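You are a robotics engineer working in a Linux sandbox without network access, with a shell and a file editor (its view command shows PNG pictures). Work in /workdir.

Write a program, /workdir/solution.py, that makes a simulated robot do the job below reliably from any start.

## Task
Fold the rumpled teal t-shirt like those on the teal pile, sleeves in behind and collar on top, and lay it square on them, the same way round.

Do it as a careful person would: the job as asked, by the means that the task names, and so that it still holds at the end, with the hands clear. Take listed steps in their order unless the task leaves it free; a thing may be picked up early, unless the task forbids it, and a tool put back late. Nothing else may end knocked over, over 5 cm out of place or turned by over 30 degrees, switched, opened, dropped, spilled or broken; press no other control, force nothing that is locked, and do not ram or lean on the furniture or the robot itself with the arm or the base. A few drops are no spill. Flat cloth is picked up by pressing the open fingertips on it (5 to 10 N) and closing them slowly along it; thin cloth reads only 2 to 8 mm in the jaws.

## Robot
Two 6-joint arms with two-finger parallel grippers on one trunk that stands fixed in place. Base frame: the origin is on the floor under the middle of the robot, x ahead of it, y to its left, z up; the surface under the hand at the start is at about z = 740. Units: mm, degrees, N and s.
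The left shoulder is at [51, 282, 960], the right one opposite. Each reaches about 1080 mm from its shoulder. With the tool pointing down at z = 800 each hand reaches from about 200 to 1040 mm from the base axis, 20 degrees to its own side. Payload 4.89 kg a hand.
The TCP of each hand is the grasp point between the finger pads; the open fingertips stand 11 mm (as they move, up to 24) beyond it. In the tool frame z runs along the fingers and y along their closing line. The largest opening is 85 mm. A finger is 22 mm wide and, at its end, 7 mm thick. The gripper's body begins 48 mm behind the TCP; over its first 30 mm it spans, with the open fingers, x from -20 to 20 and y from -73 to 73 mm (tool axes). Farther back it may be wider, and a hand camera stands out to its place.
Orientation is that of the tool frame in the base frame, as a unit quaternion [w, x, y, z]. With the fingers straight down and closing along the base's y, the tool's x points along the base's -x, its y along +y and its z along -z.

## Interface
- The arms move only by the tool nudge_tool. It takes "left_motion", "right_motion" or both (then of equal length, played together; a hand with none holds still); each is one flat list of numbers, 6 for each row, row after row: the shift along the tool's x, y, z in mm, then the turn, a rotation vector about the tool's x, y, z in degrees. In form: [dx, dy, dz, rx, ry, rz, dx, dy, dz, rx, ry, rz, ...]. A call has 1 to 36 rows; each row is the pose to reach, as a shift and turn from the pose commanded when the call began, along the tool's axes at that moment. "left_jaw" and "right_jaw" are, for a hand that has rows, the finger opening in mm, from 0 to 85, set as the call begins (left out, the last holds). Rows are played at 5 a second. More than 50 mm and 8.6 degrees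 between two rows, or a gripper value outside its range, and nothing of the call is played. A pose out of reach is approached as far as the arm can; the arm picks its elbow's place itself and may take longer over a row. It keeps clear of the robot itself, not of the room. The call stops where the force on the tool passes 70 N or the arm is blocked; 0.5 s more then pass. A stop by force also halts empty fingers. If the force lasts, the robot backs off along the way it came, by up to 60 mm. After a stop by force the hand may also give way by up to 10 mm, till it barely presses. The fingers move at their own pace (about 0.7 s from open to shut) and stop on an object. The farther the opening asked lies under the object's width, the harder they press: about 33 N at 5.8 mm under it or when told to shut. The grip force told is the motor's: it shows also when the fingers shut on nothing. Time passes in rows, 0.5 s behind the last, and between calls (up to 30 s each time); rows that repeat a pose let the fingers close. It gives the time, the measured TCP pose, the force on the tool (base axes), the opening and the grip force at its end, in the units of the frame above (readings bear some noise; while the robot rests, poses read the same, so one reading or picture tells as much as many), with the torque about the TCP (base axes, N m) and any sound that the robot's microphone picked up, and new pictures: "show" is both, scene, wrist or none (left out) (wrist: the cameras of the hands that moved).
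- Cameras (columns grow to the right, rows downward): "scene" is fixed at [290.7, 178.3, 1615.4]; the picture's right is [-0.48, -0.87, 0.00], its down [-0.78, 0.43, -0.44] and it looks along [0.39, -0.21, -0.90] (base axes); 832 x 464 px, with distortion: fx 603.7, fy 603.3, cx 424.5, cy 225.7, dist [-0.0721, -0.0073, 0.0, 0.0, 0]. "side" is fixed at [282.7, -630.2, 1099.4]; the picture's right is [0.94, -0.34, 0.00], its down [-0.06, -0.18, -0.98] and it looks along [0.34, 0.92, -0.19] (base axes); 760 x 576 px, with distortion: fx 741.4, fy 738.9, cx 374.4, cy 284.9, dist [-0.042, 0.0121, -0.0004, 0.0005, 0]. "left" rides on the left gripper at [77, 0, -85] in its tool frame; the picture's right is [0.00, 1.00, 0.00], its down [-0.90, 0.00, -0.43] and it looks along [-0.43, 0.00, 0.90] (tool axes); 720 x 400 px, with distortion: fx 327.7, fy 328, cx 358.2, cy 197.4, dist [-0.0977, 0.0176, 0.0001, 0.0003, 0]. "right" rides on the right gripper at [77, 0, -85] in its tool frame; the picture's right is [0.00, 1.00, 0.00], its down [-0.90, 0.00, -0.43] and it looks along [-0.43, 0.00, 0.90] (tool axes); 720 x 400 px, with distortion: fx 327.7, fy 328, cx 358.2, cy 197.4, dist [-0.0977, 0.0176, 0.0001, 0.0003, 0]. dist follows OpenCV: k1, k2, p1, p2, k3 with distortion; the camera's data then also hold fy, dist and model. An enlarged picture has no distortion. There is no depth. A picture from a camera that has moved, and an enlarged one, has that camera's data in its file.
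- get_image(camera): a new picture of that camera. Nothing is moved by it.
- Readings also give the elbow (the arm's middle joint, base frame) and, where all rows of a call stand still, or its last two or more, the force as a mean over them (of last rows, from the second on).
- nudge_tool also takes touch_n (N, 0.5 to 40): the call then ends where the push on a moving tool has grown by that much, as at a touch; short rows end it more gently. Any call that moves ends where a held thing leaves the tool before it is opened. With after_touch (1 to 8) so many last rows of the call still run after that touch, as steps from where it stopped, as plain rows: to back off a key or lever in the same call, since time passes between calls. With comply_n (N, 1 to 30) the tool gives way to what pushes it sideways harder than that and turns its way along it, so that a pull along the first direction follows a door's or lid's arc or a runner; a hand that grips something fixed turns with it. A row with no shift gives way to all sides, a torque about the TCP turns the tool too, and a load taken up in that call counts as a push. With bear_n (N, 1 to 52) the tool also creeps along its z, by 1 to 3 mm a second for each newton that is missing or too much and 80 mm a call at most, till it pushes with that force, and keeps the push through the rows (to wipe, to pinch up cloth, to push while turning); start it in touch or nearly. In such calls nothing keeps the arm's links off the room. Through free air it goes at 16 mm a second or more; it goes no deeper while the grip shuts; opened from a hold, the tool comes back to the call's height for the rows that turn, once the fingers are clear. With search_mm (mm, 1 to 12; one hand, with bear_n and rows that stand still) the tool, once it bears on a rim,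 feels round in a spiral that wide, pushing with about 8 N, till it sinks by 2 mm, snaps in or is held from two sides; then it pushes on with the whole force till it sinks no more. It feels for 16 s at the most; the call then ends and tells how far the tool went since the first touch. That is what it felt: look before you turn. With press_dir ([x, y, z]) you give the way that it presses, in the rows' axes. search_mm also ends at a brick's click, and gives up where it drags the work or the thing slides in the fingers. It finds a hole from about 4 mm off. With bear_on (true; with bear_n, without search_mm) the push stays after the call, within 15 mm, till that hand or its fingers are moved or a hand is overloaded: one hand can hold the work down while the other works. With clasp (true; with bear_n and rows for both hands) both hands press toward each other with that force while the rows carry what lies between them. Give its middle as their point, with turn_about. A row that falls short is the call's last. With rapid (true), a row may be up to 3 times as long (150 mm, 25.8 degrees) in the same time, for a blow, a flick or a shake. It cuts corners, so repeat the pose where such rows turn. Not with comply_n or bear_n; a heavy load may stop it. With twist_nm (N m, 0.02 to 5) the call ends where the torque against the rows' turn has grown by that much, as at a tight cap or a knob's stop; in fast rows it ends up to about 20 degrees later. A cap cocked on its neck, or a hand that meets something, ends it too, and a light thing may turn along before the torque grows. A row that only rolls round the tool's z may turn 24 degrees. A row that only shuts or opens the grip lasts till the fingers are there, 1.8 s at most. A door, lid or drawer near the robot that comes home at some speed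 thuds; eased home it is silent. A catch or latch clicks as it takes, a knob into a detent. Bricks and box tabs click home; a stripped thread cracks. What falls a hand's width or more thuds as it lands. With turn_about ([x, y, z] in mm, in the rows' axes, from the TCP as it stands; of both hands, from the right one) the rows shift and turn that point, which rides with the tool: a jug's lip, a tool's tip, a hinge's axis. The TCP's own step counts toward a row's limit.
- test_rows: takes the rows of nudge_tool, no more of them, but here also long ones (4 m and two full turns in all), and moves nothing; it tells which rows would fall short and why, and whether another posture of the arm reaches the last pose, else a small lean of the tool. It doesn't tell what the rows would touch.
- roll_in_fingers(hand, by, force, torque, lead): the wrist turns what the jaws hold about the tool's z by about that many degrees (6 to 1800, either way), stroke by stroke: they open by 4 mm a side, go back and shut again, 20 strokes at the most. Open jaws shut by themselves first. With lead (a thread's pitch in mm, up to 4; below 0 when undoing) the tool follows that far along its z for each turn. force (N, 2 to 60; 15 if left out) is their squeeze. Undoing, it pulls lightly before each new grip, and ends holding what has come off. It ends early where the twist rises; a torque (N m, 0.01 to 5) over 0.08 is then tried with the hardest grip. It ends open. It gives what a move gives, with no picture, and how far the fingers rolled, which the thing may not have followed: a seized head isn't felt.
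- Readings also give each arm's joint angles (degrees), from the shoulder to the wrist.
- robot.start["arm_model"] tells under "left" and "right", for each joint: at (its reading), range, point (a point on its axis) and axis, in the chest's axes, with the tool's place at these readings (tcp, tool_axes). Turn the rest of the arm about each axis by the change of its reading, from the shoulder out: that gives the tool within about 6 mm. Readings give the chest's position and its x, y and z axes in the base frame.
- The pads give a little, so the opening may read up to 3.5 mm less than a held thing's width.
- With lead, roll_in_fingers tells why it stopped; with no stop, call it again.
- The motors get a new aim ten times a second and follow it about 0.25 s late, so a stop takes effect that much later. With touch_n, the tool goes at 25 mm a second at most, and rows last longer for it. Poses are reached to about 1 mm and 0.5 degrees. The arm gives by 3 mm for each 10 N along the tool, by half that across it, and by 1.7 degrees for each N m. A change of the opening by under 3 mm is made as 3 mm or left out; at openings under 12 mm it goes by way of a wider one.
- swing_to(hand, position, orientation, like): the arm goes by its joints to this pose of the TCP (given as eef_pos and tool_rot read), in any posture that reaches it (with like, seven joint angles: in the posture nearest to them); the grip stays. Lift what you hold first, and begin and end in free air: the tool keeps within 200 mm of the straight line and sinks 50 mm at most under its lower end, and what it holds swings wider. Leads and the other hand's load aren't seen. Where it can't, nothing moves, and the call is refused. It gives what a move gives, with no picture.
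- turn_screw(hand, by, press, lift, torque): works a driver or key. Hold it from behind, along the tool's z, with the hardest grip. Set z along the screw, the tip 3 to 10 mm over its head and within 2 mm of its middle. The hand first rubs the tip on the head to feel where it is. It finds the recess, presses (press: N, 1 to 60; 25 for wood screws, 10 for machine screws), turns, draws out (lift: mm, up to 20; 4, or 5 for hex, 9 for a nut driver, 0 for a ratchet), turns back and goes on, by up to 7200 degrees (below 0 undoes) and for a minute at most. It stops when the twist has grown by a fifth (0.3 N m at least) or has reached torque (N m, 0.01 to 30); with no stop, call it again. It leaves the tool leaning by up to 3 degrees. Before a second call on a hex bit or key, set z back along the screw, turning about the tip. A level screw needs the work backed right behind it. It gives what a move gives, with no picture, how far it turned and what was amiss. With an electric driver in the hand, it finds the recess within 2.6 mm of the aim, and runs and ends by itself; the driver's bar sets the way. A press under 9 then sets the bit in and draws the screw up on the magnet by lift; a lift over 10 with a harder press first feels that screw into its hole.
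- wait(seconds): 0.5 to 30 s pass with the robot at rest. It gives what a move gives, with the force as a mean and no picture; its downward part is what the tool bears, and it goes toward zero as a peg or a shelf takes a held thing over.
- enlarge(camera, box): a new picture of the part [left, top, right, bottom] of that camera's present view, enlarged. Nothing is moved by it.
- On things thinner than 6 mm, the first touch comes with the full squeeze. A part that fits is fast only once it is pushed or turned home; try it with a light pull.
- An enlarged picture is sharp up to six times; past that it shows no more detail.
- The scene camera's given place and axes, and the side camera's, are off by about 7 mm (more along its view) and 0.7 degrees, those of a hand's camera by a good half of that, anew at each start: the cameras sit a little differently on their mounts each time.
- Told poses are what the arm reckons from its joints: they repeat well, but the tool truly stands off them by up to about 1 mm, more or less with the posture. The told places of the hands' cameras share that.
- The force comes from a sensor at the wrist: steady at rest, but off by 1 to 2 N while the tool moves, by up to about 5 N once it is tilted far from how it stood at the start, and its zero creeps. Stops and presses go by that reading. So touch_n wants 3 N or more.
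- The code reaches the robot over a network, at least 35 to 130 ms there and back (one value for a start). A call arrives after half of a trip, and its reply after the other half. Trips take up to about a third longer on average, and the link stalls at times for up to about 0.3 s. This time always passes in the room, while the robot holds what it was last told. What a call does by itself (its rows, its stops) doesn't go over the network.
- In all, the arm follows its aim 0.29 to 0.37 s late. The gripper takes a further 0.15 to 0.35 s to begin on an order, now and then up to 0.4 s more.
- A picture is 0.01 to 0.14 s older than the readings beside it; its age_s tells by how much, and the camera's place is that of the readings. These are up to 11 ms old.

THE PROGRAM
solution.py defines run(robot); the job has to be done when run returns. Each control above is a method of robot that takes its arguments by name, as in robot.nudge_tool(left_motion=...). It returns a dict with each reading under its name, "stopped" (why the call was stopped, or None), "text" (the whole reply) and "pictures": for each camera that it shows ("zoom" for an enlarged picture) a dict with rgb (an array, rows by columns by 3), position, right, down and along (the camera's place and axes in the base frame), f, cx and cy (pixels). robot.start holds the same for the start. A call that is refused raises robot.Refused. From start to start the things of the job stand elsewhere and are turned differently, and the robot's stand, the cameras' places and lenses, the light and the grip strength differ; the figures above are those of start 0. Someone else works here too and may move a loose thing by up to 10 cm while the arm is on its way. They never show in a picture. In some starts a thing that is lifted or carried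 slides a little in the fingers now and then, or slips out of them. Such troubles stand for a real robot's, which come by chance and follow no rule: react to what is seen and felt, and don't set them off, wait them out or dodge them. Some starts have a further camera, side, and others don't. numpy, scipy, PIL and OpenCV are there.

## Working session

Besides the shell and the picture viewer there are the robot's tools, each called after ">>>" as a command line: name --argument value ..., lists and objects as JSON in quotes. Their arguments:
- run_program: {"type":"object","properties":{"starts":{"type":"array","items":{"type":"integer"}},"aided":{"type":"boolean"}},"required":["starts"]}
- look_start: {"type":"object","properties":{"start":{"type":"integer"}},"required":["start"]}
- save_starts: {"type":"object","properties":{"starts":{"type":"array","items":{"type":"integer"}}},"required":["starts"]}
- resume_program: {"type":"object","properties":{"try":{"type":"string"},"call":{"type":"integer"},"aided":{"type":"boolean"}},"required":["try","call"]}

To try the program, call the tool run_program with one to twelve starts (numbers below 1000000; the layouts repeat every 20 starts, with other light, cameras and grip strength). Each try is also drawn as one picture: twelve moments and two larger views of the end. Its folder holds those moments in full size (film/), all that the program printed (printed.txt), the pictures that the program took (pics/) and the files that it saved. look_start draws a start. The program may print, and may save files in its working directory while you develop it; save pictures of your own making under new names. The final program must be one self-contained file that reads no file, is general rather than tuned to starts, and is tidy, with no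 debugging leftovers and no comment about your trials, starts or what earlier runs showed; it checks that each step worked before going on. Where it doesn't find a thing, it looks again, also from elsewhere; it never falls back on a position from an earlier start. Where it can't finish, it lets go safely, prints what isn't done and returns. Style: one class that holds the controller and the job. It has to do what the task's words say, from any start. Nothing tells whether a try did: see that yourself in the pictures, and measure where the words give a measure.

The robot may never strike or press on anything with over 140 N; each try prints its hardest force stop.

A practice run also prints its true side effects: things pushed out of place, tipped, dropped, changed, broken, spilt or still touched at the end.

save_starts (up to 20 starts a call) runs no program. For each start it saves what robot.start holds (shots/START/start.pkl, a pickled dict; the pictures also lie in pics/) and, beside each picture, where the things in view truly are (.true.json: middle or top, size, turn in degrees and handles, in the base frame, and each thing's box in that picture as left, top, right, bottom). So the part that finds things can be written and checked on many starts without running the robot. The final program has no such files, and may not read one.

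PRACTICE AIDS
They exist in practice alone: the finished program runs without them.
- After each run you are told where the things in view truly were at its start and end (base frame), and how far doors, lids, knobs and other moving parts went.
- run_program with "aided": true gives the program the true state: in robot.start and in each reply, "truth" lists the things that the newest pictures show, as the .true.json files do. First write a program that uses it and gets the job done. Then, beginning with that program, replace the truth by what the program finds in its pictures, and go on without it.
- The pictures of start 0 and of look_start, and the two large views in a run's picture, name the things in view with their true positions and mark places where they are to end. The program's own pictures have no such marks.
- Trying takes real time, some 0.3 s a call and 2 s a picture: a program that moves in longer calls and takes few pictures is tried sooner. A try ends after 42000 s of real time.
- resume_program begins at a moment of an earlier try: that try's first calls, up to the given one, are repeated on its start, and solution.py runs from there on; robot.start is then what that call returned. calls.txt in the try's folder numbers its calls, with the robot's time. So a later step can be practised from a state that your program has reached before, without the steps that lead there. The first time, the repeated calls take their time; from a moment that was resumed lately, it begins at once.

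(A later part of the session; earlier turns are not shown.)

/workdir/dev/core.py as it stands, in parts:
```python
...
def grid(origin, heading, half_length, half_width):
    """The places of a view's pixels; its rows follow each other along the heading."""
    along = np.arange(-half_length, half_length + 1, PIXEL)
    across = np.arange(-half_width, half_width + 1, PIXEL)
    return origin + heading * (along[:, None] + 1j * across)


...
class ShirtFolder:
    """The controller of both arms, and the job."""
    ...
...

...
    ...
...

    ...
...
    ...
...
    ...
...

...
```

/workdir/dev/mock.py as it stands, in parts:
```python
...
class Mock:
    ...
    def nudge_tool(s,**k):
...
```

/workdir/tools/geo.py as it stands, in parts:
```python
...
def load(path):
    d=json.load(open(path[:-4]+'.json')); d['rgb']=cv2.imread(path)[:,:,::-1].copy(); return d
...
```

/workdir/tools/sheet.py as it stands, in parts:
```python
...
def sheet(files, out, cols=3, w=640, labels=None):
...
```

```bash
        for hand in hands:
            if self.reading[hand + '_grip_width'] < 0.3:
                raise RuntimeError(f'the {hand} hand holds no cloth')

    def release(self, *hands, opening=45):
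        """Opens the jaws and draws the fingers back along their own length."""
        self.send({hand: [[0] * 6, [0, 0, -25, 0, 0, 0], [0, 0, -70, 0, 0, 0]] for hand in hands},
                  jaws=dict.fromkeys(hands, opening))

    def hoist(self, goal, via=0.5):
        """Stages that lift two hands to their goal, turning the line between them."""
        start = {hand: self.stop_of(hand) for hand in HANDS}
        middles, spans, angles = [], [], []
        for stops in (start, goal):
            line = stops['left'][0] - stops['right'][0]
            middles.append(stops['right'][0] + line / 2)
            spans.append(np.hypot(abs(line), stops['left'][1] - stops['right'][1]))
            angles.append(np.angle(line / 1j, deg=True))
        stages = []
        for part in np.linspace(0, 1, 9)[1:]:
            risen = min(1, part / via * (2 - part / via)) if part < via else 1
            moved = part ** 2 * (3 - 2 * part)
            middle, span, angle = (pair[0] + (pair[1] - pair[0]) * moved for pair in (middles, spans, angles))
            heights = {hand: start[hand][1] + (goal[hand][1] - start[hand][1]) * risen for hand in HANDS}
            half = np.sqrt(span ** 2 - (heights['left'] - heights['right']) ** 2) / 2
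            stage = {}
            for hand in HANDS:
                rolls = [np.angle(stops[hand][2] / self.outward(hand, stops[hand][0]), deg=True) for stops in (start, goal)]
                place = middle + SIDE[hand] * half * 1j * turn(angle)
                facing = self.outward(hand, place) * turn(rolls[0] + (rolls[1] - rolls[0]) * moved)
                stage[hand] = (place, heights[hand], facing, start[hand][3] + (goal[hand][3] - start[hand][3]) * moved)
            stages.append(stage)
        return stages

    def held_span(self):
        return np.linalg.norm(np.subtract(self.reading['left_eef_pos'], self.reading['right_eef_pos']))

    def overreach(self, hand, place, height):
        """By how much a place is too far for a hand, or too near the robot."""
        distance = abs(place - self.shoulder[hand])
        if height == 0:
            far = distance - 880
        else:
            far = np.hypot(distance, self.table + height - self.shoulder_z) - 1010
        return np.maximum(np.maximum(far, 0), np.maximum(330 - distance, 330 - place.real))

    # ---------------------------------------------------------------- seeing

    def vantage(self, hand, target, height, facing=None):
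        """The stop from which a hand's camera, at that height, sees a target most steeply."""
        outward = self.outward(hand, target)
        facing = outward if facing is None else facing * np.sign((outward / facing).real)
        for lean in range(0, 40, 3):
            sin, cos = np.sin(np.radians(lean)), np.cos(np.radians(lean))
            place = target + facing * (77 * cos + 85 * sin - height * np.tan(np.radians(VIEW_MIDDLE + lean)))
            stop = place, height + 77 * sin - 85 * cos, facing, lean * facing
            if self.stretch(hand, place, stop[1], stop[3]) < STRETCH_LIMIT:
                break
        return stop

    def look(self, target, height, facing=None):
        """A picture from above, with both hands empty."""
        hand = self.nearer_hand(target)
        self.move({OTHER[hand]: self.parking(OTHER[hand]), hand: self.vantage(hand, target, height, facing)}, rest=1)
        return [self.robot.get_image(camera=hand)['pictures'][hand]]

    def top_view(self, pictures, places, height):
        """The colours at places of a level plane, from the steepest picture; black if unseen."""
        view = np.zeros(places.shape + (3,), np.float32)
        steepest = np.zeros(places.shape, np.float32)
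        for picture in pictures:
            rays = (np.dstack([places.real, places.imag, np.full(places.shape, self.table + height)])
                    - picture['position']).astype(np.float32)
            depth = np.maximum(rays @ np.float32(picture['along']), 1)
            x, y = rays @ np.float32(picture['right']) / depth, rays @ np.float32(picture['down']) / depth
            square = np.minimum(x * x + y * y, 3)
            lens = 1 + picture['dist'][0] * square + picture['dist'][1] * square ** 2
            column = picture['f'] * x * lens + picture['cx']
            row = picture['fy'] * y * lens + picture['cy']
            steepness = -rays[..., 2] / np.linalg.norm(rays, axis=2)
            better = ((column > 1) & (column < picture['rgb'].shape[1] - 2) & (row > 1) & (row < FINGER_ROW)
                      & (steepness > steepest))
            colours = cv2.GaussianBlur(picture['rgb'], (0, 0), 0.7)
            view[better] = cv2.remap(colours, np.float32(column), np.float32(row), cv2.INTER_LINEAR)[better]
            steepest[better] = steepness[better]
        return view

    @staticmethod
    def cloth_and_ink(view):
        """Where a view shows teal cloth, and how strongly that is printed on."""
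        red, green, blue = np.moveaxis(view + 4, 2, 0)
        teal = morph((green > 1.3 * red) & (blue > 1.2 * red) & (blue < 1.13 * green), cv2.MORPH_OPEN, 4)
        if not teal.any():
            return teal, np.zeros(teal.shape, np.float32)
        cloth = morph(teal, cv2.MORPH_CLOSE, 16)
        holes = ndimage.binary_fill_holes(cloth) & ~cloth
        cloth |= holes & ~morph(morph(holes, cv2.MORPH_OPEN, 28), cv2.MORPH_DILATE, 12)
        ink = (red - np.median(red[teal] / green[teal]) * green) / np.median(green[teal])
        return cloth, np.float32(np.clip((ink - 0.15) / 0.4, 0, 1) * morph(cloth, cv2.MORPH_ERODE, 12))

    def on_pile(self, places, margin):
        local = (places - self.pile['middle']) / self.pile['heading']
        return ((abs(local.real) < self.pile['length'] / 2 + margin)
                & (abs(local.imag) < self.pile['width'] / 2 + margin))

    def see_shirt(self, pictures, places, height=3):
        """The masks of the loose shirt and of its print."""
        cloth, ink = self.cloth_and_ink(self.top_view(pictures, places, height))
        found = patches(morph(cloth & ~self.on_pile(places, 15), cv2.MORPH_OPEN, 8), 2000)
        if not found:
            raise RuntimeError('the shirt is not where it was looked for')
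        return found[0], ink * found[0]

    @staticmethod
    def box(points):
        """Middle, direction, length and width of the least rectangle round points."""
        middle, sides, angle = cv2.minAreaRect(np.float32(np.c_[points.real, points.imag]))
        return complex(*middle), turn(angle if sides[0] > sides[1] else angle + 90), max(sides), min(sides)

    def measure_pile(self, near):
        """Notes the pile's place, size and heading, and the print on it."""
        for _ in range(2):
            pictures = self.look(near, 600, self.pile and self.pile['heading'])
            places = grid(near, 1, 330, 330)
            cloth, ink = self.cloth_and_ink(self.top_view(pictures, places, self.pile_top - 4))
            found = patches(morph(cloth, cv2.MORPH_OPEN, 8), 40000)
            if not found:
                raise RuntimeError('the pile is not where it was seen')
            cloth = min(found, key=lambda patch: abs(places[patch].mean() - near))
            middle, heading, length, width = self.box(places[cloth])
            settled, near = abs(middle - near) < 20, middle
            if settled:
                break
        # The print's lines of text lie square to the heading, and its logo toward the collar.
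        printed = (ink > 0.3) & cloth
        marks, weights = places[printed] - middle, ink[printed]

        def profile(direction):
            counts = np.histogram((marks / direction).real, np.arange(-200, 201), weights=weights)[0]
            return ndimage.gaussian_filter1d(counts, 1.5)

        heading = max(heading * turn(np.arange(-6, 6.1, 0.25)), key=lambda direction: (profile(direction) ** 2).sum())
        text = ndimage.gaussian_filter1d(profile(heading), 8).argmax() - 200
        if sum(np.percentile((marks / heading).real, (2, 98))) < 2 * text:
            heading, text = -heading, -text
        local = marks / heading
        across = np.percentile(local.imag[abs(local.real - text) < 15], (1, 99)).mean()
        lettering = middle + heading * complex(text, across)
        stamp = self.cloth_and_ink(self.top_view(pictures, grid(lettering, heading, 140, 140), self.pile_top))[1]
        self.pile = dict(middle=middle, heading=heading, length=length, width=width, lettering=lettering,
                         stamp=stamp * (abs(grid(-40, 1, 140, 140)) < 125))

    def match_print(self, places, ink, spread=30):
        """Place and heading of the print's lettering in a view, and how well it matches."""
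        ink = cv2.GaussianBlur(ink, (0, 0), 1.3)
        stamp = cv2.GaussianBlur(np.float32(self.pile['stamp']), (0, 0), 1.3)
        half = len(stamp) // 2
        padded = np.pad(ink, half)

        def match(angle):
            turned = cv2.warpAffine(stamp, cv2.getRotationMatrix2D((half, half), angle, 1), stamp.shape)
            overlap = cv2.matchTemplate(padded, turned, cv2.TM_CCORR)
            row, column = np.unravel_index(overlap.argmax(), overlap.shape)
            seen = padded[row:row + len(stamp), column:column + len(stamp)]
            return overlap.max() / (np.linalg.norm(turned) * np.linalg.norm(seen) + 1e-6), angle, places[row, column]

        angle = max(map(match, np.arange(-spread, spread + 1, 3.0)))[1]
        score, angle, place = max(map(match, angle + np.arange(-2, 2.1, 0.5)))
        return place, unit(places[1, 0] - places[0, 0]) * turn(angle), score

    def find_corner(self, pictures, near, direction):
        """The shirt's farthest point in a direction, and the way from there into the cloth."""
        places = grid(near, 1, 400, 400)
        points = places[self.see_shirt(pictures, places)[0]]
        extent = (points / direction).real
        tip = points[extent > extent.max() - 3].mean()
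        return tip, unit(points[abs(points - tip) < 60].mean() - tip)

    # ------------------------------------------------------------- the table

    def survey(self):
        """Finds the pile, the shirt and the free part of the table; returns the shirt's place."""
        start = {hand: self.stop_of(hand)[0] for hand in HANDS}
        pictures = []
        for ahead, lean in ((300, 0), (500, 20), (560, 38)):
            pictures += self.move({hand: (complex(min(ahead, place.real), place.imag), 600, 1, lean)
                                   for hand, place in start.items()}, rest=2, show='wrist')
        places = self.floor_plan
        view = self.top_view(pictures, places, 10)
        found = patches(morph(self.cloth_and_ink(view)[0], cv2.MORPH_OPEN, 30), 20000)[:2]
        if len(found) < 2:
            raise RuntimeError('the shirt and the pile were not both found')
        heap, pile = sorted(found, key=lambda patch: patch.sum() / np.prod(self.box(places[patch])[2:]))
        shirt = places[heap].mean()
        self.measure_pile(places[pile].mean())
        self.map_table(self.top_view(pictures, places, 0), heap)
        bare = (self.clearance > 60) & ~morph(heap, cv2.MORPH_DILATE, 200)
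        self.table += self.feel_height(places[bare][abs(places[bare] - shirt).argmin()], 0)
        self.pile_top = self.feel_height(self.pile['middle'] - 100 * self.pile['heading'], self.pile_top + 20)
        return shirt

    def map_table(self, view, heap):
        """Notes how far each place lies inside the bare table beside the pile."""
        places = self.floor_plan
        colour = np.log(cv2.GaussianBlur(view, (0, 0), 1.5) + 4)
        around = morph(heap, cv2.MORPH_DILATE, 50)
        change = colour - np.median(colour[morph(around, cv2.MORPH_DILATE, 50) & ~around], 0)
        shade = change.mean(2)
        bare = (np.ptp(change, axis=2) < 0.15) & (shade > -0.6) & (ndimage.morphological_gradient(shade, 5) < 0.15)
        local = (places - self.pile['middle']) / self.pile['heading']
        self.work_side = np.sign(local[heap].mean().imag)
        beside = (local.real < 400) & (local.imag * self.work_side > self.pile['width'] / 2)
        free = morph(morph((bare | around) & beside, cv2.MORPH_CLOSE, 10), cv2.MORPH_OPEN, 160)
        free = ndimage.binary_fill_holes(patches(free, 0)[0])
        self.clearance = PIXEL * (ndimage.distance_transform_edt(free) - ndimage.distance_transform_edt(~free))

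    def plan(self, cloth, reaches, heading, spread):
        """Origin and heading at which points of cloth lie on free table and the hands reach
        their (hand, point, height); height 0 stands for a pinch."""
        corner = self.floor_plan[0, 0]
        origins = self.floor_plan[::8, ::8][self.clearance[::8, ::8] > -40]
        best = (np.inf,)
        for angle in range(-spread, spread + 1, 10):
            direction = heading * turn(angle)
            cells = (origins[:, None] + direction * cloth - corner) / PIXEL
            room = ndimage.map_coordinates(self.clearance, [cells.real, cells.imag], order=0, cval=-200)
            cost = (np.maximum(30 - room, 0) ** 2).mean(1) * 4 - np.minimum(room.min(1), 100) + 3 * abs(angle)
            for hand, point, height in reaches:
                cost += self.overreach(hand, origins + direction * point, height) ** 2
            best = min(best, (cost.min(), angle, cost.argmin()))
        return origins[best[2]], heading * turn(best[1])

    def abreast(self, origin, heading, way, span, inward=False):
        """Stages that take two hands along a way, side by side and within their reach."""
        across = 1j * heading * np.sign(heading.real)
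        stages = []
        for along, height in way:
            places = {hand: origin + heading * along + SIDE[hand] * across * span / 2 for hand in HANDS}
            back = max(np.hypot(abs(place - self.shoulder[hand]), self.table + height - self.shoulder_z) - 1045
                       for hand, place in places.items())
            stages.append({hand: (place - 1.15 * max(back, 0) * across / 1j, height,
                                  -SIDE[hand] * across if inward else across / 1j, 0)
                           for hand, place in places.items()})
        return stages

    # --------------------------------------------------------------- the job

    def find_print(self, pictures, near):
        """The place where most of the print shows on the heap, or None; and the heap's middle."""
        places = grid(near, 1, 400, 400)
        cloth, ink = self.see_shirt(pictures, places, 45)
        density = cv2.GaussianBlur(ink, (0, 0), 8)
        spot = places.flat[density.argmax()]
        return (spot if ink[abs(places - spot) < 45].sum() * PIXEL ** 2 > 120 else None), places[cloth].mean()

    def trail(self, grip):
        """Lifts the shirt at a place and trails it over the table; returns the hand that holds
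        it and the tail's tip, with the way from there into the cloth."""
        return

    def take_by_print(self, near):
        """Picks the shirt up by its print and takes the trailing hem with the other hand."""
        origin, _ = self.plan(rectangle(-200, 200, 280), (), 1, 0)
        upper = self.nearer_hand(origin)
        lower = OTHER[upper]
        origin, heading = self.plan(rectangle(-220, 290, 120), [(upper, along, height) for along, height in TRAIL]
                                    + [(lower, -200, 0)], 1j * SIDE[upper], 50)
        spot, near = self.find_print(self.look(near, 600), near)
        spot, near = self.find_print(self.look(near, 480), near)
        if spot is None:
            raise RuntimeError('no print shows')
        self.move({lower: self.parking(lower)})
        for _ in range(3):
            pictures = self.move({upper: self.vantage(upper, spot, 300)}, rest=1, show='wrist', jaws={upper: 50})
            seen, spot = spot, self.find_print(pictures, spot)[0]
            if spot is None:
                raise RuntimeError('no print shows')
            if abs(spot - seen) < 25:
                break
        self.pinch({upper: (spot, self.outward(upper, spot))}, opening=50, clear=130, force=5)
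        way = [{upper: (origin + heading * along, height, 1, 0)} for along, height in TRAIL]
        self.move({upper: (spot, 300, 1, 0)}, way[0], ramp=0.4)
        self.check_grip(upper)
        tail = origin - 150 * heading
        way[-1][lower] = self.vantage(lower, tail, 400, 1j * heading)
        pictures = self.move(*way[1:], speed=400, ramp=0.2, rest=1, show='wrist', jaws={lower: OPENING})
        self.pinch_corner(lower, pictures[HANDS.index(lower)], tail, -heading)
        return upper

    def pinch_corner(self, hand, picture, near, direction):
        tip, inward = self.find_corner([picture], near, direction)
        preferred = self.outward(hand, tip) - 1j * SIDE[hand]
        self.pinch({hand: (tip + 22 * inward, inward * np.sign((preferred / inward).real))})

    def take_hem(self, upper):
        """With one hand at the print and one on the hem, works both to the hem's corners."""
        lower = OTHER[upper]
        for _ in range(4):
            span = self.held_span() + 15
            origin, heading = self.plan(
                rectangle(-190, 240, 260),
                [(hand, along + 0.5j * SIDE[hand] * span, height) for hand in HANDS for along, height in LAY_CORNER]
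                + [(hand, -150 + 80j * SIDE[lower], 0) for hand in HANDS], 1, 40)
            inward = self.abreast(origin, heading, LAY_CORNER[:-1], span, inward=True)
            self.move(*self.hoist(inward[0]), speed=450, ramp=0.4)
            self.check_grip(*HANDS)
            inward[-1] = {hand: (*stop[:3], 18 * stop[2]) for hand, stop in inward[-1].items()}
            pictures = self.move(*inward[1:], speed=350, ramp=0.2, show='wrist')
            direction = -heading * turn(-30 * SIDE[lower])
            tip, _ = self.find_corner(pictures, origin, direction)
            place, height = self.stop_of(lower)[:2]
            hem = abs((place - tip) / heading + 0.8 * height)
            free = upper if self.hem_is_whole(hem) else lower
            self.move(*self.abreast(origin, heading, LAY_CORNER[-1:], span), speed=350)
            self.release(free)
            pictures = self.move({free: self.vantage(free, tip + 30 * heading, 380, heading)}, rest=1, show='wrist')
            self.pinch_corner(free, pictures[0], tip, direction)
            if free == upper:
                return
        raise RuntimeError('the corners of the hem were not found')

    def hem_is_whole(self, hem):
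        return hem > WHOLE_HEM

    def lay_top_flat(self):
        """From a hold on the hem, lays the chest flat with the print up; returns its frame."""
        span = self.held_span() + 10
        for sense in (-1, 1):
            origin, heading = self.plan(
                rectangle(-20, 400, 280),
                [(hand, along + 0.5j * sense * -SIDE[hand] * span, height) for hand in HANDS for along, height in LAY_TOP[1:]]
                + [(hand, 60 + 1j * sense * -SIDE[hand] * SHOULDER_GRIP, 0) for hand in HANDS], -sense, 40)
            inward = self.abreast(origin, heading, LAY_TOP[:-1], span, inward=True)
            self.move(*self.hoist(inward[0]), speed=450, ramp=0.4)
            self.check_grip(*HANDS)
            inward[-1] = {hand: (*stop[:3], 18 * stop[2]) for hand, stop in inward[-1].items()}
            pictures = self.move(*inward[1:], speed=330, ramp=0.2, show='wrist')
            ink = self.see_shirt(pictures, grid(origin + 200 * heading, heading, 200, 160))[1]
            if ink.sum() * PIXEL ** 2 > 400:
                self.move(*self.abreast(origin, heading, LAY_TOP[-1:], span), speed=300)
                self.release(*HANDS)
                return origin + 170 * heading, -heading
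        raise RuntimeError('the print shows on neither side')

    def measure_shirt(self, near, heading):
        """The shirt's outline in the frame of its lettering, with that frame."""
        places = grid(near, heading, 300, 400)
        cloth, ink = self.see_shirt(self.look(near, 640, heading), places, 5)
        lettering, heading, score = self.match_print(places, ink)
        if score < 0.5:
            raise RuntimeError('the print does not lie flat')
        return (places[cloth] - lettering) / heading, lettering, heading

    @staticmethod
    def edges(points, across):
        """Where the cloth begins and ends along a line beside the middle line."""
        along = points.real[abs(points.imag - across) < 3]
        if not len(along):
            raise RuntimeError('the shirt does not lie open')
        return along.min(), along.max()

    def fold_in_half(self, near, heading):
        """Lifts the shirt by its shoulders and lays the chest over the hem; returns its frame."""
        points, lettering, heading = self.measure_shirt(near, heading)
        sense = np.sign(heading.real)
        grips = {}
        for hand in HANDS:
            across = sense * SIDE[hand] * SHOULDER_GRIP
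            grips[hand] = (lettering + heading * complex(self.shoulder_edge(points, across) - 20, across), sense * heading)
        self.pinch(grips)
        span = abs(grips['left'][0] - grips['right'][0]) - OPENING
        fold = -self.folded_length() / 2
        way = self.half_fold_way(fold)
        reaches = [(hand, along + 0.5j * sense * SIDE[hand] * span, height) for hand in HANDS for along, height in way[1:]]
        reaches += [(hand, point, 0) for hand, point in self.side_grips(self.folded_length()).items()]
        cloth = np.r_[rectangle(fold, -fold, 240), 50 + 290j, 50 - 290j]
        origin, heading = self.plan(cloth, reaches, sense * turn(20 * sense * -self.work_side), 60)
        stages = self.abreast(origin, heading, way, span)
        self.move(*self.hoist(stages[0]), speed=400, ramp=0.6, rest=2)
        self.check_grip(*HANDS)
        self.move(*stages[1:], speed=250, ramp=0.4)
        self.release(*HANDS)
        return origin, heading

    def shoulder_edge(self, points, across):
        return self.edges(points, across)[1]

    def half_fold_way(self, fold):
        end = -fold - GRIP_TO_COLLAR
        chest = end - fold
        hem = fold + HEM_TO_GRIP - chest - 12
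        return ((hem + 40, HEM_TO_GRIP + 45), (hem - 90, HEM_TO_GRIP - 40), (fold - 35, chest + 25),
                (fold - 10, chest - 15), (end - 40, 75), (end, 60), (end, 32))

    def folded_length(self):
        return self.pile['length']

    def side_grips(self, length):
        """Where the hands hold the line of a side fold, in the frame of the half-folded shirt."""
        across = 1j * self.work_side * (self.pile['width'] / 2 - 3)
        ends = (length / 2 - 68 + across, -length / 2 + 28 + across)

        def farthest(hands):
            return max(abs(self.pile['middle'] + self.pile['heading'] * np.conj(end) - self.shoulder[hand])
                       for hand, end in zip(hands, ends))

        return dict(zip(min(HANDS, HANDS[::-1], key=farthest), ends))

    def fold_onto_pile(self, near, heading):
        """Lifts the half-folded shirt along one side fold and lays it on the pile, sides under."""
        self.measure_pile(self.pile['middle'])
        points, lettering, heading = self.measure_shirt(near, heading)
        fold = np.median([self.edges(points, across)[0] for across in range(-120, 121, 20)])
        collar = points.real[abs(points.imag) < 130].max()
        middle = lettering + heading * (fold + collar) / 2
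        self.check_half(collar - fold)
        grips = self.side_grips(collar - fold)
        self.side_pinch({hand: (middle + heading * point, heading) for hand, point in grips.items()})
        stages = self.side_stages(grips, self.pile['middle'], self.pile['heading'], self.pile_top)
        self.move(*self.hoist(stages[0]), speed=400, ramp=0.6, rest=2)
        self.check_grip(*HANDS)
        self.move(*stages[1:], speed=250, ramp=0.4)
        self.release(*HANDS, opening=35)

    def check_half(self, length):
        if abs(length - self.folded_length()) > 18:
            raise RuntimeError('the half fold has the wrong length')

    def side_pinch(self, grips):
        self.pinch(grips)

    def side_way(self, half):
        return ((-160, 520), (-60, 450), (half - 70, 370), (half + 24, 280), (half + 5, 250), (10, 135), (-half, 42))

    def side_stages(self, grips, middle, heading, top, lean=35):
        away = -1j * self.work_side * heading
        return [{hand: (middle + heading * point.real + away * across, top + height, heading, lean * away)
                 for hand, point in grips.items()} for across, height in self.side_way(abs(grips['left'].imag))]

    def do_job(self):
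        near = self.survey()
        upper = self.take_by_print(near)
        self.take_hem(upper)
        frame = self.lay_top_flat()
        frame = self.fold_in_half(*frame)
        self.fold_onto_pile(*frame)
        self.look(self.pile['middle'], 600, self.pile['heading'])


def run(robot):
    ShirtFolder(robot).do_job()
E
cat > solution.py <<'E'
import sys, pickle
sys.path.insert(0,'/workdir/dev')
from core import *
class Spy:
    def __init__(s,r): s.r=r; s.start=r.start; s.Refused=r.Refused; s.calls=[]
    def __getattr__(s,n):
        def f(**k):
            o=getattr(s.r,n)(**k); s.calls.append((n,k,o)); return o
        return f
def run(robot):
    spy=Spy(robot); f=ShirtFolder(spy)
    try:
        near=f.survey(); print(np.round(f.table,1),np.round(f.pile_top,1))
        f.measure_pile(f.pile['middle'])
        spot,near=f.find_print(f.look(near,600),near); spot,near=f.find_print(f.look(near,480),near)
        h=f.nearer_hand(spot); f.move({h:f.vantage(h,spot,300)},rest=1,show='wrist')
    except Exception as e:
        import traceback; print(traceback.format_exc()[-300:])
    pickle.dump((robot.start,spy.calls),open('calls.pkl','wb'))
E
cat > dev/mock.py <<'E'
"""Kinematic stand-in with a flat-picture renderer: catches program errors, reach and clearance trouble."""
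import sys,pickle,json,numpy as np,cv2
from scipy.spatial.transform import Rotation as Rot
H=('left','right'); BASE={'left':np.array([60.,420,960]),'right':np.array([60.,-420,960])}; SG={'left':-1,'right':1}
PILES={k:(650+386j,1) for k in (0,5,7,8,9,18,19)}
PILES.update({2:(450+386j,1),4:(550+386j,1),10:(800+386j,1),14:(800+436j,1),15:(800+436j,1),16:(700+436j,1),17:(750+436j,1),13:(750+486j,1),6:(700+536j,1),3:(750+586j,1),11:(750+586j,1),1:(600+736j,1),12:(850-250j,np.exp(-.25j*np.pi))})
def links(h,p,R):
    z=R[:,2]; W=p-242*z; d=W-BASE[h]; r=np.hypot(d[0],d[1])
    psi=np.arctan2(d[1],d[0])-SG[h]*np.arcsin(min(1,134/r)); n=np.array([-np.sin(psi),np.cos(psi),0]); u=np.array([np.cos(psi),np.sin(psi),0])
    a5=np.cross(z,n); a5/=np.linalg.norm(a5); W2=W-100*a5; W1=W2-SG[h]*134*n; v=W1-BASE[h]; D=np.linalg.norm(v)
    al=np.arctan2(v[2],v@u)+np.arccos(np.clip((425**2+D*D-392**2)/(2*425*D),-1,1)); E=BASE[h]+425*(np.cos(al)*u+np.array([0,0,np.sin(al)]))
    i=SG[h]*138*n; cam=p+R@[77,0,-85]
    roll=np.degrees(np.arctan2(a5@R[:,1],-a5@R[:,0]))
    return dict(reach=D,roll=roll,caps=[(BASE[h]+i,E+i,55),(E+i,E,55),(E,W1,45),(W1-SG[h]*15*n,W2,46),(W2,W,46),(W+0*z,p-75*z,45),(p-63*z-45*R[:,1],p-63*z+45*R[:,1],20),(p-100*z,cam,22),(p-48*z,p+15*z,10)])
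def pts(L): return np.array([np.r_[a+(b-a)*t,r] for a,b,r in L['caps'] for t in np.linspace(0,1,7)])
TEAL=(55,105,103)
SHIRT=np.array([0+246j,430+240j,400+285j,545+345j,625+238j,685+80j,668+40j]); SHIRT=np.r_[SHIRT,np.conj(SHIRT[::-1])]
class Mock:
    Refused=ValueError
    def __init__(s,k):
        s.k=k; s.start=pickle.load(open(f'/workdir/shots/{k}/start.pkl','rb')); s.d={a:b for a,b in s.start.items() if a!='pictures'}; s.d['t']=0
        s.P,s.E=PILES[k]; s.warn={}; s.stage=''; s.pics=[]
        T=[t for t in json.load(open(f'/workdir/shots/{k}/pics/000_scene.true.json'))['things'] if t['name']=='teal t-shirt'][0]
        c=complex(*T['centre'][:2]); s.draw([c+np.exp(1j*np.arange(9)*.7)*np.array([130,100,140,110,150,100,140,120,135])],(c+20*s.E,s.E))
        s.cmd={h:s.pose(h) for h in H}
    def px(s,p): q=(np.asarray(p)-s.P)/s.E; return np.stack([(q.imag+1500)/2,(q.real+900)/2],-1)
    def poly(s,p,c): cv2.fillPoly(s.tex,[np.int32(np.round(s.px(p)*16))],c,cv2.LINE_AA,4)
    def rect(s,o,e,a0,a1,b0,b1,c): s.poly(o+e*np.array([a0+1j*b0,a1+1j*b0,a1+1j*b1,a0+1j*b1]),c)
    def stamp(s,o,e):
        W=(205,205,195)
        for b in np.linspace(-86,86,16): s.rect(o,e,-10,10,b-3,b+3,W)
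        for b in np.linspace(-66,66,16): s.rect(o,e,-38,-32,b-2,b+2,W)
        s.rect(o,e,25,105,-22,22,W); s.rect(o,e,29,101,-18,18,TEAL); s.rect(o,e,45,85,-3,3,(200,180,60))
    def draw(s,polys,stamp=None):
        s.tex=np.full((900,1100,3),30,np.uint8); R=lambda *a:s.rect(s.P,s.E,*a)
        R(-250,900,-1290,700,(170,165,155)); R(-190,-30,-1000,-745,(170,140,30)); R(0,110,-1020,-835,(150,60,40)); R(230,420,-1250,-830,(90,90,90))
        for p in polys: s.poly(p,TEAL)
        if stamp: s.stamp(*stamp)
        s.low=s.tex; s.tex=np.zeros_like(s.low)
        s.poly(s.P+s.E*np.array([-182+141j,158+141j,182+80j,168,182-80j,158-141j,-182-141j]),TEAL); s.stamp(s.P-85*s.E,s.E); s.top=s.tex
    def pose(s,h):
        q=s.d[h+'_tool_rot']; return np.array(s.d[h+'_eef_pos'],float),Rot.from_quat([*q[1:],q[0]]).as_matrix()
    def picture(s,h):
        p,R=s.pose(h); c=dict(position=p+R@[77,0,-85],right=R@[0,1,0],down=R@[-.903,0,-.43],along=R@[-.43,0,.903],f=328.,fy=328.,cx=358.,cy=197.,dist=[0,0,0,0,0])
        v,u=np.mgrid[:400,:720]; ray=((u-358)/328)[...,None]*c['right']+((v-197)/328)[...,None]*c['down']+c['along']; out=[]
        for z,tex in ((742,s.low),(777,s.top)):
            t=(z-c['position'][2])/np.minimum(ray[...,2],-1e-3); q=np.float32(s.px(c['position'][0]+t*ray[...,0]+1j*(c['position'][1]+t*ray[...,1])))
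            out.append(cv2.remap(tex,q[...,0],q[...,1],cv2.INTER_LINEAR))
        c['rgb']=np.where(out[1][...,1:2]>60,out[1],out[0]); s.pics.append(c); return c
    def note(s,what,v):
        key=(s.stage,what); s.warn[key]=max(s.warn.get(key,0),round(float(v)))
    def check(s,poses):
        Q={}
        for h in H:
            L=links(h,*poses[h]); Q[h]=q=pts(L)
            if L['reach']>812: s.note(h+' reach',L['reach']-812)
            if L['reach']<200: s.note(h+' near',200-L['reach'])
            if abs(L['roll'])>172: s.note(h+' roll',abs(L['roll']))
            loc=(q[:,0]+1j*q[:,1]-s.P)/s.E
            for nm,v in (('wall',(loc.imag+q[:,3]).max()-234),('backwall',(loc.real+q[:,3]).max()-465),('table',(745-q[:-7,2]+q[:-7,3])[loc.real[:-7]>-280].max(initial=-1)),
                 ('clutter',np.minimum.reduce([-820-loc.imag+q[:,3],loc.real+q[:,3]+10,np.where(loc.real+q[:,3]>220,1020,880)-q[:,2]+q[:,3]]).max())):
                if v>0: s.note(h+' '+nm,v)
        g=(np.linalg.norm(Q['left'][:,None,:3]-Q['right'][None,:,:3],axis=2)-Q['left'][:,None,3]-Q['right'][None,:,3]).min()
        if g<30: s.note('arms close',30-g)
    def nudge_tool(s,**k):
        rows={h:np.reshape(k[h+'_motion'],(-1,6)) for h in H if h+'_motion' in k}; n=len(next(iter(rows.values()))); assert 1<=n<=36 and all(len(r)==n for r in rows.values())
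        m=3 if k.get('rapid') else 1; cur=dict(s.cmd); s.d['stopped']=None
        for i in range(n):
            for h,r in rows.items():
                p0,R0=s.cmd[h]; p=p0+R0@r[i,:3]; R=R0@Rot.from_rotvec(r[i,3:],degrees=True).as_matrix()
                if np.linalg.norm(p-cur[h][0])>50*m or np.degrees(Rot.from_matrix(cur[h][1].T@R).magnitude())>8.6*m: s.note('ROW TOO LONG',np.degrees(Rot.from_matrix(cur[h][1].T@R).magnitude()))
                cur[h]=(p,R)
                if 'touch_n' in k:
                    q=(complex(*p[:2])-s.P)/s.E; z=803 if abs(q.real)<180 and abs(q.imag)<140 else 764
                    if p[2]<z: p[2]=z; s.d['stopped']='touch'
            s.check(cur)
            if s.d['stopped']: break
        s.cmd=cur; s.d['t']+=n*.2+.65
        for h in rows:
            p,R=cur[h]; q=Rot.from_matrix(R).as_quat(); s.d[h+'_eef_pos']=p.round(1).tolist(); s.d[h+'_tool_rot']=[q[3],*q[:3]]
            s.d[h+'_contact_force']=[0,0,8 if p[2]<770 else 0]
            if h+'_jaw' in k:
                if k[h+'_jaw']==0: s.d['t']+=1.6/len(rows)
                s.d[h+'_grip_width']=max(k[h+'_jaw'],2)
        s.before_picture()
        return dict(s.d,pictures={h:s.picture(h) for h in rows} if k.get('show') else {})
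    def before_picture(s): pass
    def get_image(s,camera): s.before_picture(); return {'pictures':{camera:s.picture(camera)}}
E
cat > /tmp/m.py <<'E'
import sys; sys.path.insert(0,'/workdir/dev')
from mock import *; import core,time
for k in (0,1,2,3,10,12,19):
    m=Mock(k); f=core.ShirtFolder(m); t=time.time(); near=f.survey(); print(k,np.round(near),{a:np.round(b,2) for a,b in f.pile.items() if a!='stamp'},f.table,f.pile_top,m.warn,round(m.d['t']),round(time.time()-t,1))
E
python3 /tmp/m.py
```

```text
0 (670-4j) {'middle': np.complex128(650.53+386.39j), 'heading': np.complex128(1+0j), 'length': np.float64(364.0), 'width': np.float64(282.0), 'lettering': np.complex128(565.53+385.79j)} 740.0 38.998938978280464 {} 22 1.1
1 (560+386j) {'middle': np.complex128(600.42+735.78j), 'heading': np.complex128(1-0j), 'length': np.float64(364.0), 'width': np.float64(282.0), 'lettering': np.complex128(516.42+736.33j)} 739.9994742347648 39.00000000002551 {} 22 1.0
2 (390-32j) {'middle': np.complex128(449.25+386.18j), 'heading': np.complex128(1-0j), 'length': np.float64(364.0), 'width': np.float64(282.0), 'lettering': np.complex128(367.25+386.18j)} 739.9992189406958 39.00000000001725 {('', 'left near'): 20} 22 1.0
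3 (738+200j) {'middle': np.complex128(750.35+585.97j), 'heading': np.complex128(1-0j), 'length': np.float64(364.0), 'width': np.float64(282.0), 'lettering': np.complex128(666.35+585.97j)} 739.9991208220317 38.99999999999996 {} 22 1.0
10 (712-37j) {'middle': np.complex128(800.44+386.03j), 'heading': np.complex128(1+0j), 'length': np.float64(364.0), 'width': np.float64(282.0), 'lettering': np.complex128(716.44+386.03j)} 739.9990893428592 38.99980133774021 {} 22 1.0
12 (527-485j) {'middle': np.complex128(850.41-249.7j), 'heading': np.complex128(0.71-0.71j), 'length': np.float64(363.45), 'width': np.float64(282.84), 'lettering': np.complex128(791.01-190.31j)} 739.9988237620269 39.00039807390149 {('', 'right near'): 13} 23 1.0
19 (619-19j) {'middle': np.complex128(650.13+386.56j), 'heading': np.complex128(1-0j), 'length': np.float64(364.0), 'width': np.float64(284.0), 'lettering': np.complex128(567.13+386.27j)} 739.9992120863851 39.00000000001704 {} 23 1.0
```

>>> run_program --starts '[40,41,42,43,46,50,52,54]'

```text
start 40: the program ran to its end; ended at 31 s after 18 calls; force stops 0; side effects: none; picture: runs/007_start40/film.png
truly, at the start (base frame, mm): teal t-shirt middle [675.0, -2.0, 779.0], its own corners (two of the hem, then the upper outer ends) [[587.0, 97.0, 742.0], [644.0, 37.0, 742.0], [631.0, -55.0, 741.0], [664.0, 143.0, 741.0]], the middle of its top edge [776.0, -69.0, 742.0], 14% lying open; folded teal t-shirt middle [650.0, 386.0, 769.0], turned -89.0 degrees; folded teal t-shirt middle [656.0, 378.0, 749.0], turned -91.0 degrees; yellow cloth middle [528.0, -504.0, 762.0], its own corners [[473.0, -500.0, 741.0], [504.0, -613.0, 741.0], [477.0, -513.0, 794.0], [563.0, -360.0, 741.0]], 26% lying open; orange remover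 bottle middle [730.0, -470.0, 790.0], turned -90.0 degrees; green tape roll middle [662.0, -505.0, 749.0], turned -90.0 degrees
truly, at the end (base frame, mm): teal t-shirt middle [675.0, -2.0, 779.0], its own corners (two of the hem, then the upper outer ends) [[587.0, 97.0, 742.0], [644.0, 37.0, 742.0], [631.0, -55.0, 741.0], [664.0, 143.0, 741.0]], the middle of its top edge [776.0, -69.0, 742.0], 14% lying open
739.7 37.5

start 41: the program ran to its end; ended at 28 s after 18 calls; force stops 0; side effects: none; picture: runs/007_start41/film.png
truly, at the start (base frame, mm): teal t-shirt middle [564.0, 389.0, 779.0], its own corners (two of the hem, then the upper outer ends) [[443.0, 443.0, 742.0], [519.0, 412.0, 742.0], [546.0, 323.0, 741.0], [494.0, 517.0, 741.0]], the middle of its top edge [684.0, 370.0, 742.0], 14% lying open; yellow cloth middle [478.0, -154.0, 762.0], its own corners [[423.0, -150.0, 741.0], [454.0, -263.0, 741.0], [427.0, -163.0, 794.0], [513.0, -9.0, 741.0]], 26% lying open; orange remover bottle middle [680.0, -120.0, 790.0], turned -90.0 degrees; folded teal t-shirt middle [600.0, 736.0, 769.0], turned -89.0 degrees; green tape roll middle [612.0, -155.0, 749.0], turned -90.0 degrees; folded teal t-shirt middle [606.0, 728.0, 749.0], turned -91.0 degrees
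truly, at the end (base frame, mm): teal t-shirt middle [564.0, 389.0, 779.0], its own corners (two of the hem, then the upper outer ends) [[443.0, 443.0, 742.0], [519.0, 412.0, 742.0], [546.0, 323.0, 741.0], [494.0, 517.0, 741.0]], the middle of its top edge [684.0, 370.0, 742.0], 14% lying open; folded teal t-shirt middle [600.0, 736.0, 769.0], turned -89.0 degrees; folded teal t-shirt middle [606.0, 728.0, 749.0], turned -91.0 degrees; red dust blower middle [600.0, -245.0, 800.0], turned -90.0 degrees
739.9 38.5

start 42: the program ran to its end; ended at 28 s after 18 calls; force stops 0; side effects: none; picture: runs/007_start42/film.png
truly, at the start (base frame, mm): teal t-shirt middle [393.0, -30.0, 779.0], its own corners (two of the hem, then the upper outer ends) [[285.0, 47.0, 742.0], [354.0, 2.0, 742.0], [362.0, -92.0, 741.0], [350.0, 109.0, 741.0]], the middle of its top edge [506.0, -72.0, 742.0], 14% lying open; orange remover bottle middle [530.0, -470.0, 790.0], turned -90.0 degrees; folded teal t-shirt middle [450.0, 386.0, 769.0], turned -89.0 degrees; folded teal t-shirt middle [456.0, 378.0, 749.0], turned -91.0 degrees; blue spray bottle middle [530.0, -600.0, 799.0], turned -90.0 degrees; green tape roll middle [462.0, -505.0, 749.0], turned -90.0 degrees; leaflet middle [769.0, -660.0, 873.0], turned -90.0 degrees; red dust blower middle [450.0, -595.0, 800.0], turned -90.0 degrees
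truly, at the end (base frame, mm): teal t-shirt middle [393.0, -30.0, 779.0], its own corners (two of the hem, then the upper outer ends) [[285.0, 47.0, 742.0], [354.0, 2.0, 742.0], [362.0, -92.0, 741.0], [350.0, 109.0, 741.0]], the middle of its top edge [506.0, -72.0, 742.0], 14% lying open; folded teal t-shirt middle [450.0, 386.0, 769.0], turned -89.0 degrees; folded teal t-shirt middle [456.0, 378.0, 749.0], turned -91.0 degrees; orange remover bottle middle [530.0, -470.0, 790.0], turned -90.0 degrees
739.3 35.9

start 43: the program ran to its end; ended at 30 s after 18 calls; force stops 0; side effects: none; picture: runs/007_start43/film.png
truly, at the start (base frame, mm): teal t-shirt middle [743.0, 203.0, 779.0], its own corners (two of the hem, then the upper outer ends) [[617.0, 242.0, 742.0], [696.0, 220.0, 742.0], [733.0, 134.0, 741.0], [659.0, 321.0, 741.0]], the middle of its top edge [864.0, 198.0, 742.0], 14% lying open; folded teal t-shirt middle [750.0, 586.0, 769.0], turned -89.0 degrees; folded teal t-shirt middle [756.0, 578.0, 749.0], turned -91.0 degrees; yellow cloth middle [628.0, -304.0, 762.0], its own corners [[573.0, -300.0, 741.0], [604.0, -413.0, 741.0], [577.0, -314.0, 794.0], [663.0, -160.0, 741.0]], 26% lying open
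truly, at the end (base frame, mm): teal t-shirt middle [743.0, 203.0, 779.0], its own corners (two of the hem, then the upper outer ends) [[617.0, 242.0, 742.0], [696.0, 220.0, 742.0], [733.0, 134.0, 741.0], [659.0, 321.0, 741.0]], the middle of its top edge [864.0, 198.0, 742.0], 14% lying open
739.7 38.7

start 46: the program ran to its end; ended at 28 s after 18 calls; force stops 0; side effects: none; picture: runs/007_start46/film.png
truly, at the start (base frame, mm): teal t-shirt middle [604.0, 124.0, 779.0], its own corners (two of the hem, then the upper outer ends) [[478.0, 164.0, 742.0], [557.0, 142.0, 742.0], [593.0, 56.0, 741.0], [521.0, 243.0, 741.0]], the middle of its top edge [725.0, 118.0, 742.0], 14% lying open; yellow cloth middle [578.0, -354.0, 762.0], its own corners [[523.0, -350.0, 741.0], [554.0, -463.0, 741.0], [527.0, -364.0, 794.0], [613.0, -210.0, 741.0]], 26% lying open; folded teal t-shirt middle [700.0, 536.0, 769.0], turned -89.0 degrees; folded teal t-shirt middle [706.0, 528.0, 749.0], turned -91.0 degrees; green tape roll middle [712.0, -355.0, 749.0], turned -90.0 degrees; red dust blower middle [700.0, -445.0, 800.0], turned -90.0 degrees
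truly, at the end (base frame, mm): teal t-shirt middle [604.0, 124.0, 779.0], its own corners (two of the hem, then the upper outer ends) [[478.0, 164.0, 742.0], [557.0, 142.0, 742.0], [593.0, 56.0, 741.0], [521.0, 243.0, 741.0]], the middle of its top edge [725.0, 118.0, 742.0], 14% lying open; yellow cloth middle [578.0, -354.0, 762.0], its own corners [[523.0, -350.0, 741.0], [554.0, -463.0, 741.0], [527.0, -364.0, 794.0], [613.0, -210.0, 741.0]], 26% lying open
739.8 39.0

start 50: the program ran to its end; ended at 29 s after 18 calls; force stops 0; side effects: none; picture: runs/007_start50/film.png
truly, at the start (base frame, mm): teal t-shirt middle [718.0, -35.0, 779.0], its own corners (two of the hem, then the upper outer ends) [[596.0, 17.0, 742.0], [673.0, -13.0, 742.0], [700.0, -102.0, 741.0], [646.0, 91.0, 741.0]], the middle of its top edge [838.0, -52.0, 742.0], 14% lying open; folded teal t-shirt middle [800.0, 386.0, 769.0], turned -89.0 degrees; folded teal t-shirt middle [806.0, 378.0, 749.0], turned -91.0 degrees
truly, at the end (base frame, mm): teal t-shirt middle [718.0, -35.0, 779.0], its own corners (two of the hem, then the upper outer ends) [[596.0, 17.0, 742.0], [673.0, -13.0, 742.0], [700.0, -102.0, 741.0], [646.0, 91.0, 741.0]], the middle of its top edge [838.0, -52.0, 742.0], 14% lying open
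739.8 38.8

start 52: the program ran to its end; ended at 28 s after 18 calls; force stops 0; side effects: none; picture: runs/007_start52/film.png
truly, at the start (base frame, mm): teal t-shirt middle [530.0, -482.0, 779.0], its own corners (two of the hem, then the upper outer ends) [[493.0, -354.0, 742.0], [518.0, -433.0, 742.0], [467.0, -511.0, 741.0], [582.0, -346.0, 741.0]], the middle of its top edge [592.0, -586.0, 742.0], 14% lying open; orange remover bottle middle [325.0, -919.0, 790.0], turned -135.0 degrees
truly, at the end (base frame, mm): teal t-shirt middle [530.0, -482.0, 779.0], its own corners (two of the hem, then the upper outer ends) [[493.0, -354.0, 742.0], [518.0, -433.0, 742.0], [467.0, -511.0, 741.0], [582.0, -346.0, 741.0]], the middle of its top edge [592.0, -586.0, 742.0], 14% lying open
739.9 38.3

start 54: the program ran to its end; ended at 31 s after 18 calls; force stops 0; side effects: none; picture: runs/007_start54/film.png
truly, at the start (base frame, mm): teal t-shirt middle [712.0, 30.0, 779.0], its own corners (two of the hem, then the upper outer ends) [[599.0, 99.0, 742.0], [670.0, 59.0, 742.0], [684.0, -33.0, 741.0], [659.0, 166.0, 741.0]], the middle of its top edge [828.0, -5.0, 742.0], 14% lying open; yellow cloth middle [678.0, -454.0, 762.0], its own corners [[623.0, -450.0, 741.0], [654.0, -563.0, 741.0], [627.0, -463.0, 794.0], [713.0, -309.0, 741.0]], 26% lying open; folded teal t-shirt middle [800.0, 436.0, 769.0], turned -89.0 degrees; folded teal t-shirt middle [806.0, 428.0, 749.0], turned -91.0 degrees
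truly, at the end (base frame, mm): teal t-shirt middle [712.0, 30.0, 779.0], its own corners (two of the hem, then the upper outer ends) [[599.0, 99.0, 742.0], [670.0, 59.0, 742.0], [684.0, -33.0, 741.0], [659.0, 166.0, 741.0]], the middle of its top edge [828.0, -5.0, 742.0], 14% lying open
739.7 38.7
```

```bash
cd /workdir; cat > dev/replay.py <<'E'
import pickle
class Replay:
    Refused=ValueError
    def __init__(s,path): s.start,s.calls=pickle.load(open(path,'rb')); s.i=0
    def __getattr__(s,n):
        def f(**k):
            c=s.calls[s.i]; s.i+=1; assert c[0]==n,(c[0],n,s.i); return c[2]
        return f
E
cat > /tmp/m.py <<'E'
import sys; sys.path[:0]=['/workdir/dev','/workdir/tools']
from replay import *; from core import *; from mock import PILES; from sheet import sheet
ims=[];ims2=[]
for k in (40,41,42,43,46,50,52,54):
    r=Replay(f'runs/007_start{k}/calls.pkl'); f=ShirtFolder(r); P,E=PILES[k%20]
    mt=f.map_table; keep={}
    def spy(view,heap): keep['v']=view; mt(view,heap)
    f.map_table=spy
    def rep():
        p=f.pile; print(k,'mid',np.round((p['middle']-P)/E,1),'ang',np.round(np.angle(p['heading']/E,deg=True),1),'size',round(p['length']),round(p['width']),'text',np.round((p['lettering']-P)/E,1),end=' | ')
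    near=f.survey(); rep(); f.measure_pile(f.pile['middle']); rep(); print()
    v=np.uint8(keep['v'][::-1,::-1,::-1]).copy(); c=np.uint8(f.clearance[::-1,::-1]>0)
    cv2.drawContours(v,cv2.findContours(c,cv2.RETR_LIST,cv2.CHAIN_APPROX_NONE)[0],-1,(0,0,255),2); ims.append(v)
    row=[]
    for hgt in (600,480,300):
        pic=f.look(near,hgt) if hgt>300 else r.nudge_tool()['pictures'].values()
        spot,near=f.find_print(pic,near); pl=grid(near,1,200,200); v=np.uint8(f.top_view(pic,pl,45)); ink=f.see_shirt(pic,pl,45)[1]
        v[ink>.3]=(255,0,0)
        if spot is not None: v[abs(abs(pl-spot)-20)<2]=(255,255,0)
        row.append(v[::-1,::-1,::-1])
    st=np.uint8(cv2.resize(f.pile['stamp'].astype(np.float32),(201,201))[::-1,::-1]*255); ims2.append(np.hstack(row+[np.dstack([st]*3)]))
sheet(ims,'view/a.png',3,600); sheet(ims2,'view/b.png',2,804)
E
python3 /tmp/m.py; grep -c . runs/007_start42/calls.txt; python3 - <<'E'
import pickle
s,c=pickle.load(open('/workdir/runs/007_start42/calls.pkl','rb'))
for n,k,o in c:
    if n=='nudge_tool': print(o['t'],len(k.get('left_motion',k.get('right_motion')))//6,o['text'][:110].replace('\n',' '))
E
```

```text
40 mid (-0.2-6.3j) ang 1.5 size 350 276 text (-84.2-7.9j) | 40 mid (0.8-5.3j) ang 1.5 size 350 278 text (-83.2-7.7j) | 
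41 mid (-3.1-0.4j) ang 1.5 size 354 284 text (-89.2-1.3j) | 41 mid (-3.1-1.4j) ang 1.5 size 356 282 text (-89.1-3.4j) | 
42 mid (-12.6-1.3j) ang 1.5 size 356 282 text (-97.6-3.2j) | 42 mid (-10.6-2.3j) ang 1.5 size 360 286 text (-96.6-3.4j) | 
43 mid (-0.6-2.2j) ang 0.2 size 352 282 text (-85.6-2.2j) | 43 mid (-1.6-3.2j) ang 0.2 size 354 282 text (-85.6-3.2j) | 
46 mid (-9.2-2.9j) ang 1.5 size 352 280 text (-93.2-4.7j) | 46 mid (-9.2-2.9j) ang 1.5 size 352 280 text (-94.2-3.9j) | 
50 mid (-3.9-3.7j) ang 0.7 size 350 278 text (-87.9-5.7j) | 50 mid (-4.9-4.7j) ang 0.7 size 350 278 text (-88.9-5.9j) | 
52 mid (19.9+10.6j) ang 1.2 size 356 288 text (-67.1+10.6j) | 52 mid (11.4+9.9j) ang 1.5 size 362 281 text (-65.5+7.8j) | 
54 mid (-7.1-3.6j) ang 1.5 size 356 282 text (-93.1-5.6j) | 54 mid (-6.1-3.6j) ang 1.5 size 358 284 text (-94.1-5.6j) | 
18
2.3 7 t: 2.3 left_eef_pos: [299.8, 279.5, 1339.6] left_tool_rot: [0.0, 0.0, 1.0, 0.0] left_contact_force: [0.3, 0.2,
3.9 4 t: 3.9 left_eef_pos: [500.2, 278.8, 1340.1] left_tool_rot: [0.173, 0.0, 0.985, 0.001] left_contact_force: [1.0
5.5 4 t: 5.5 left_eef_pos: [560.3, 279.3, 1340.4] left_tool_rot: [0.325, 0.0, 0.946, 0.001] left_contact_force: [0.0
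7.5 4 t: 7.5 left_eef_pos: [376.2, 390.2, 1253.7] left_tool_rot: [0.002, 0.047, 0.999, -0.002] left_contact_force: [
10.3 6 t: 10.3 left_eef_pos: [552.5, 70.9, 805.2] left_tool_rot: [-0.001, 0.303, 0.953, -0.001] left_contact_force: [
13.4 19 t: 13.4 left_eef_pos: [552.5, 71.0, 763.3] left_tool_rot: [0.0, 0.303, 0.953, 0.0] left_contact_force: [0.6, 0
14.6 2 t: 14.6 left_eef_pos: [552.4, 69.8, 939.5] left_tool_rot: [0.002, 0.302, 0.953, 0.0] left_contact_force: [-0.2
16.3 5 t: 16.3 left_eef_pos: [337.8, 383.1, 865.9] left_tool_rot: [-0.001, 0.071, 0.997, -0.002] left_contact_force: 
20.9 19 t: 20.9 left_eef_pos: [338.1, 383.5, 799.2] left_tool_rot: [-0.001, 0.071, 0.998, 0.0] left_contact_force: [-1
22.0 2 t: 22.0 left_eef_pos: [337.6, 382.0, 938.9] left_tool_rot: [-0.001, 0.066, 0.998, 0.001] left_contact_force: [
23.6 4 t: 23.6 left_eef_pos: [376.2, 383.6, 1254.9] left_tool_rot: [0.001, -0.012, 1.0, -0.001] left_contact_force: [
25.2 4 t: 25.2 left_eef_pos: [389.6, 360.2, 1159.3] left_tool_rot: [-0.003, 0.0, 1.0, 0.001] left_contact_force: [0.0
26.6 3 t: 26.6 left_eef_pos: [390.3, 360.0, 1159.0] left_tool_rot: [0.002, 0.0, 1.0, 0.001] left_contact_force: [0.2,
28.4 4 t: 28.4 left_eef_pos: [390.3, 360.0, 1159.1] left_tool_rot: [0.002, 0.0, 1.0, 0.001] left_contact_force: [0.9,
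```

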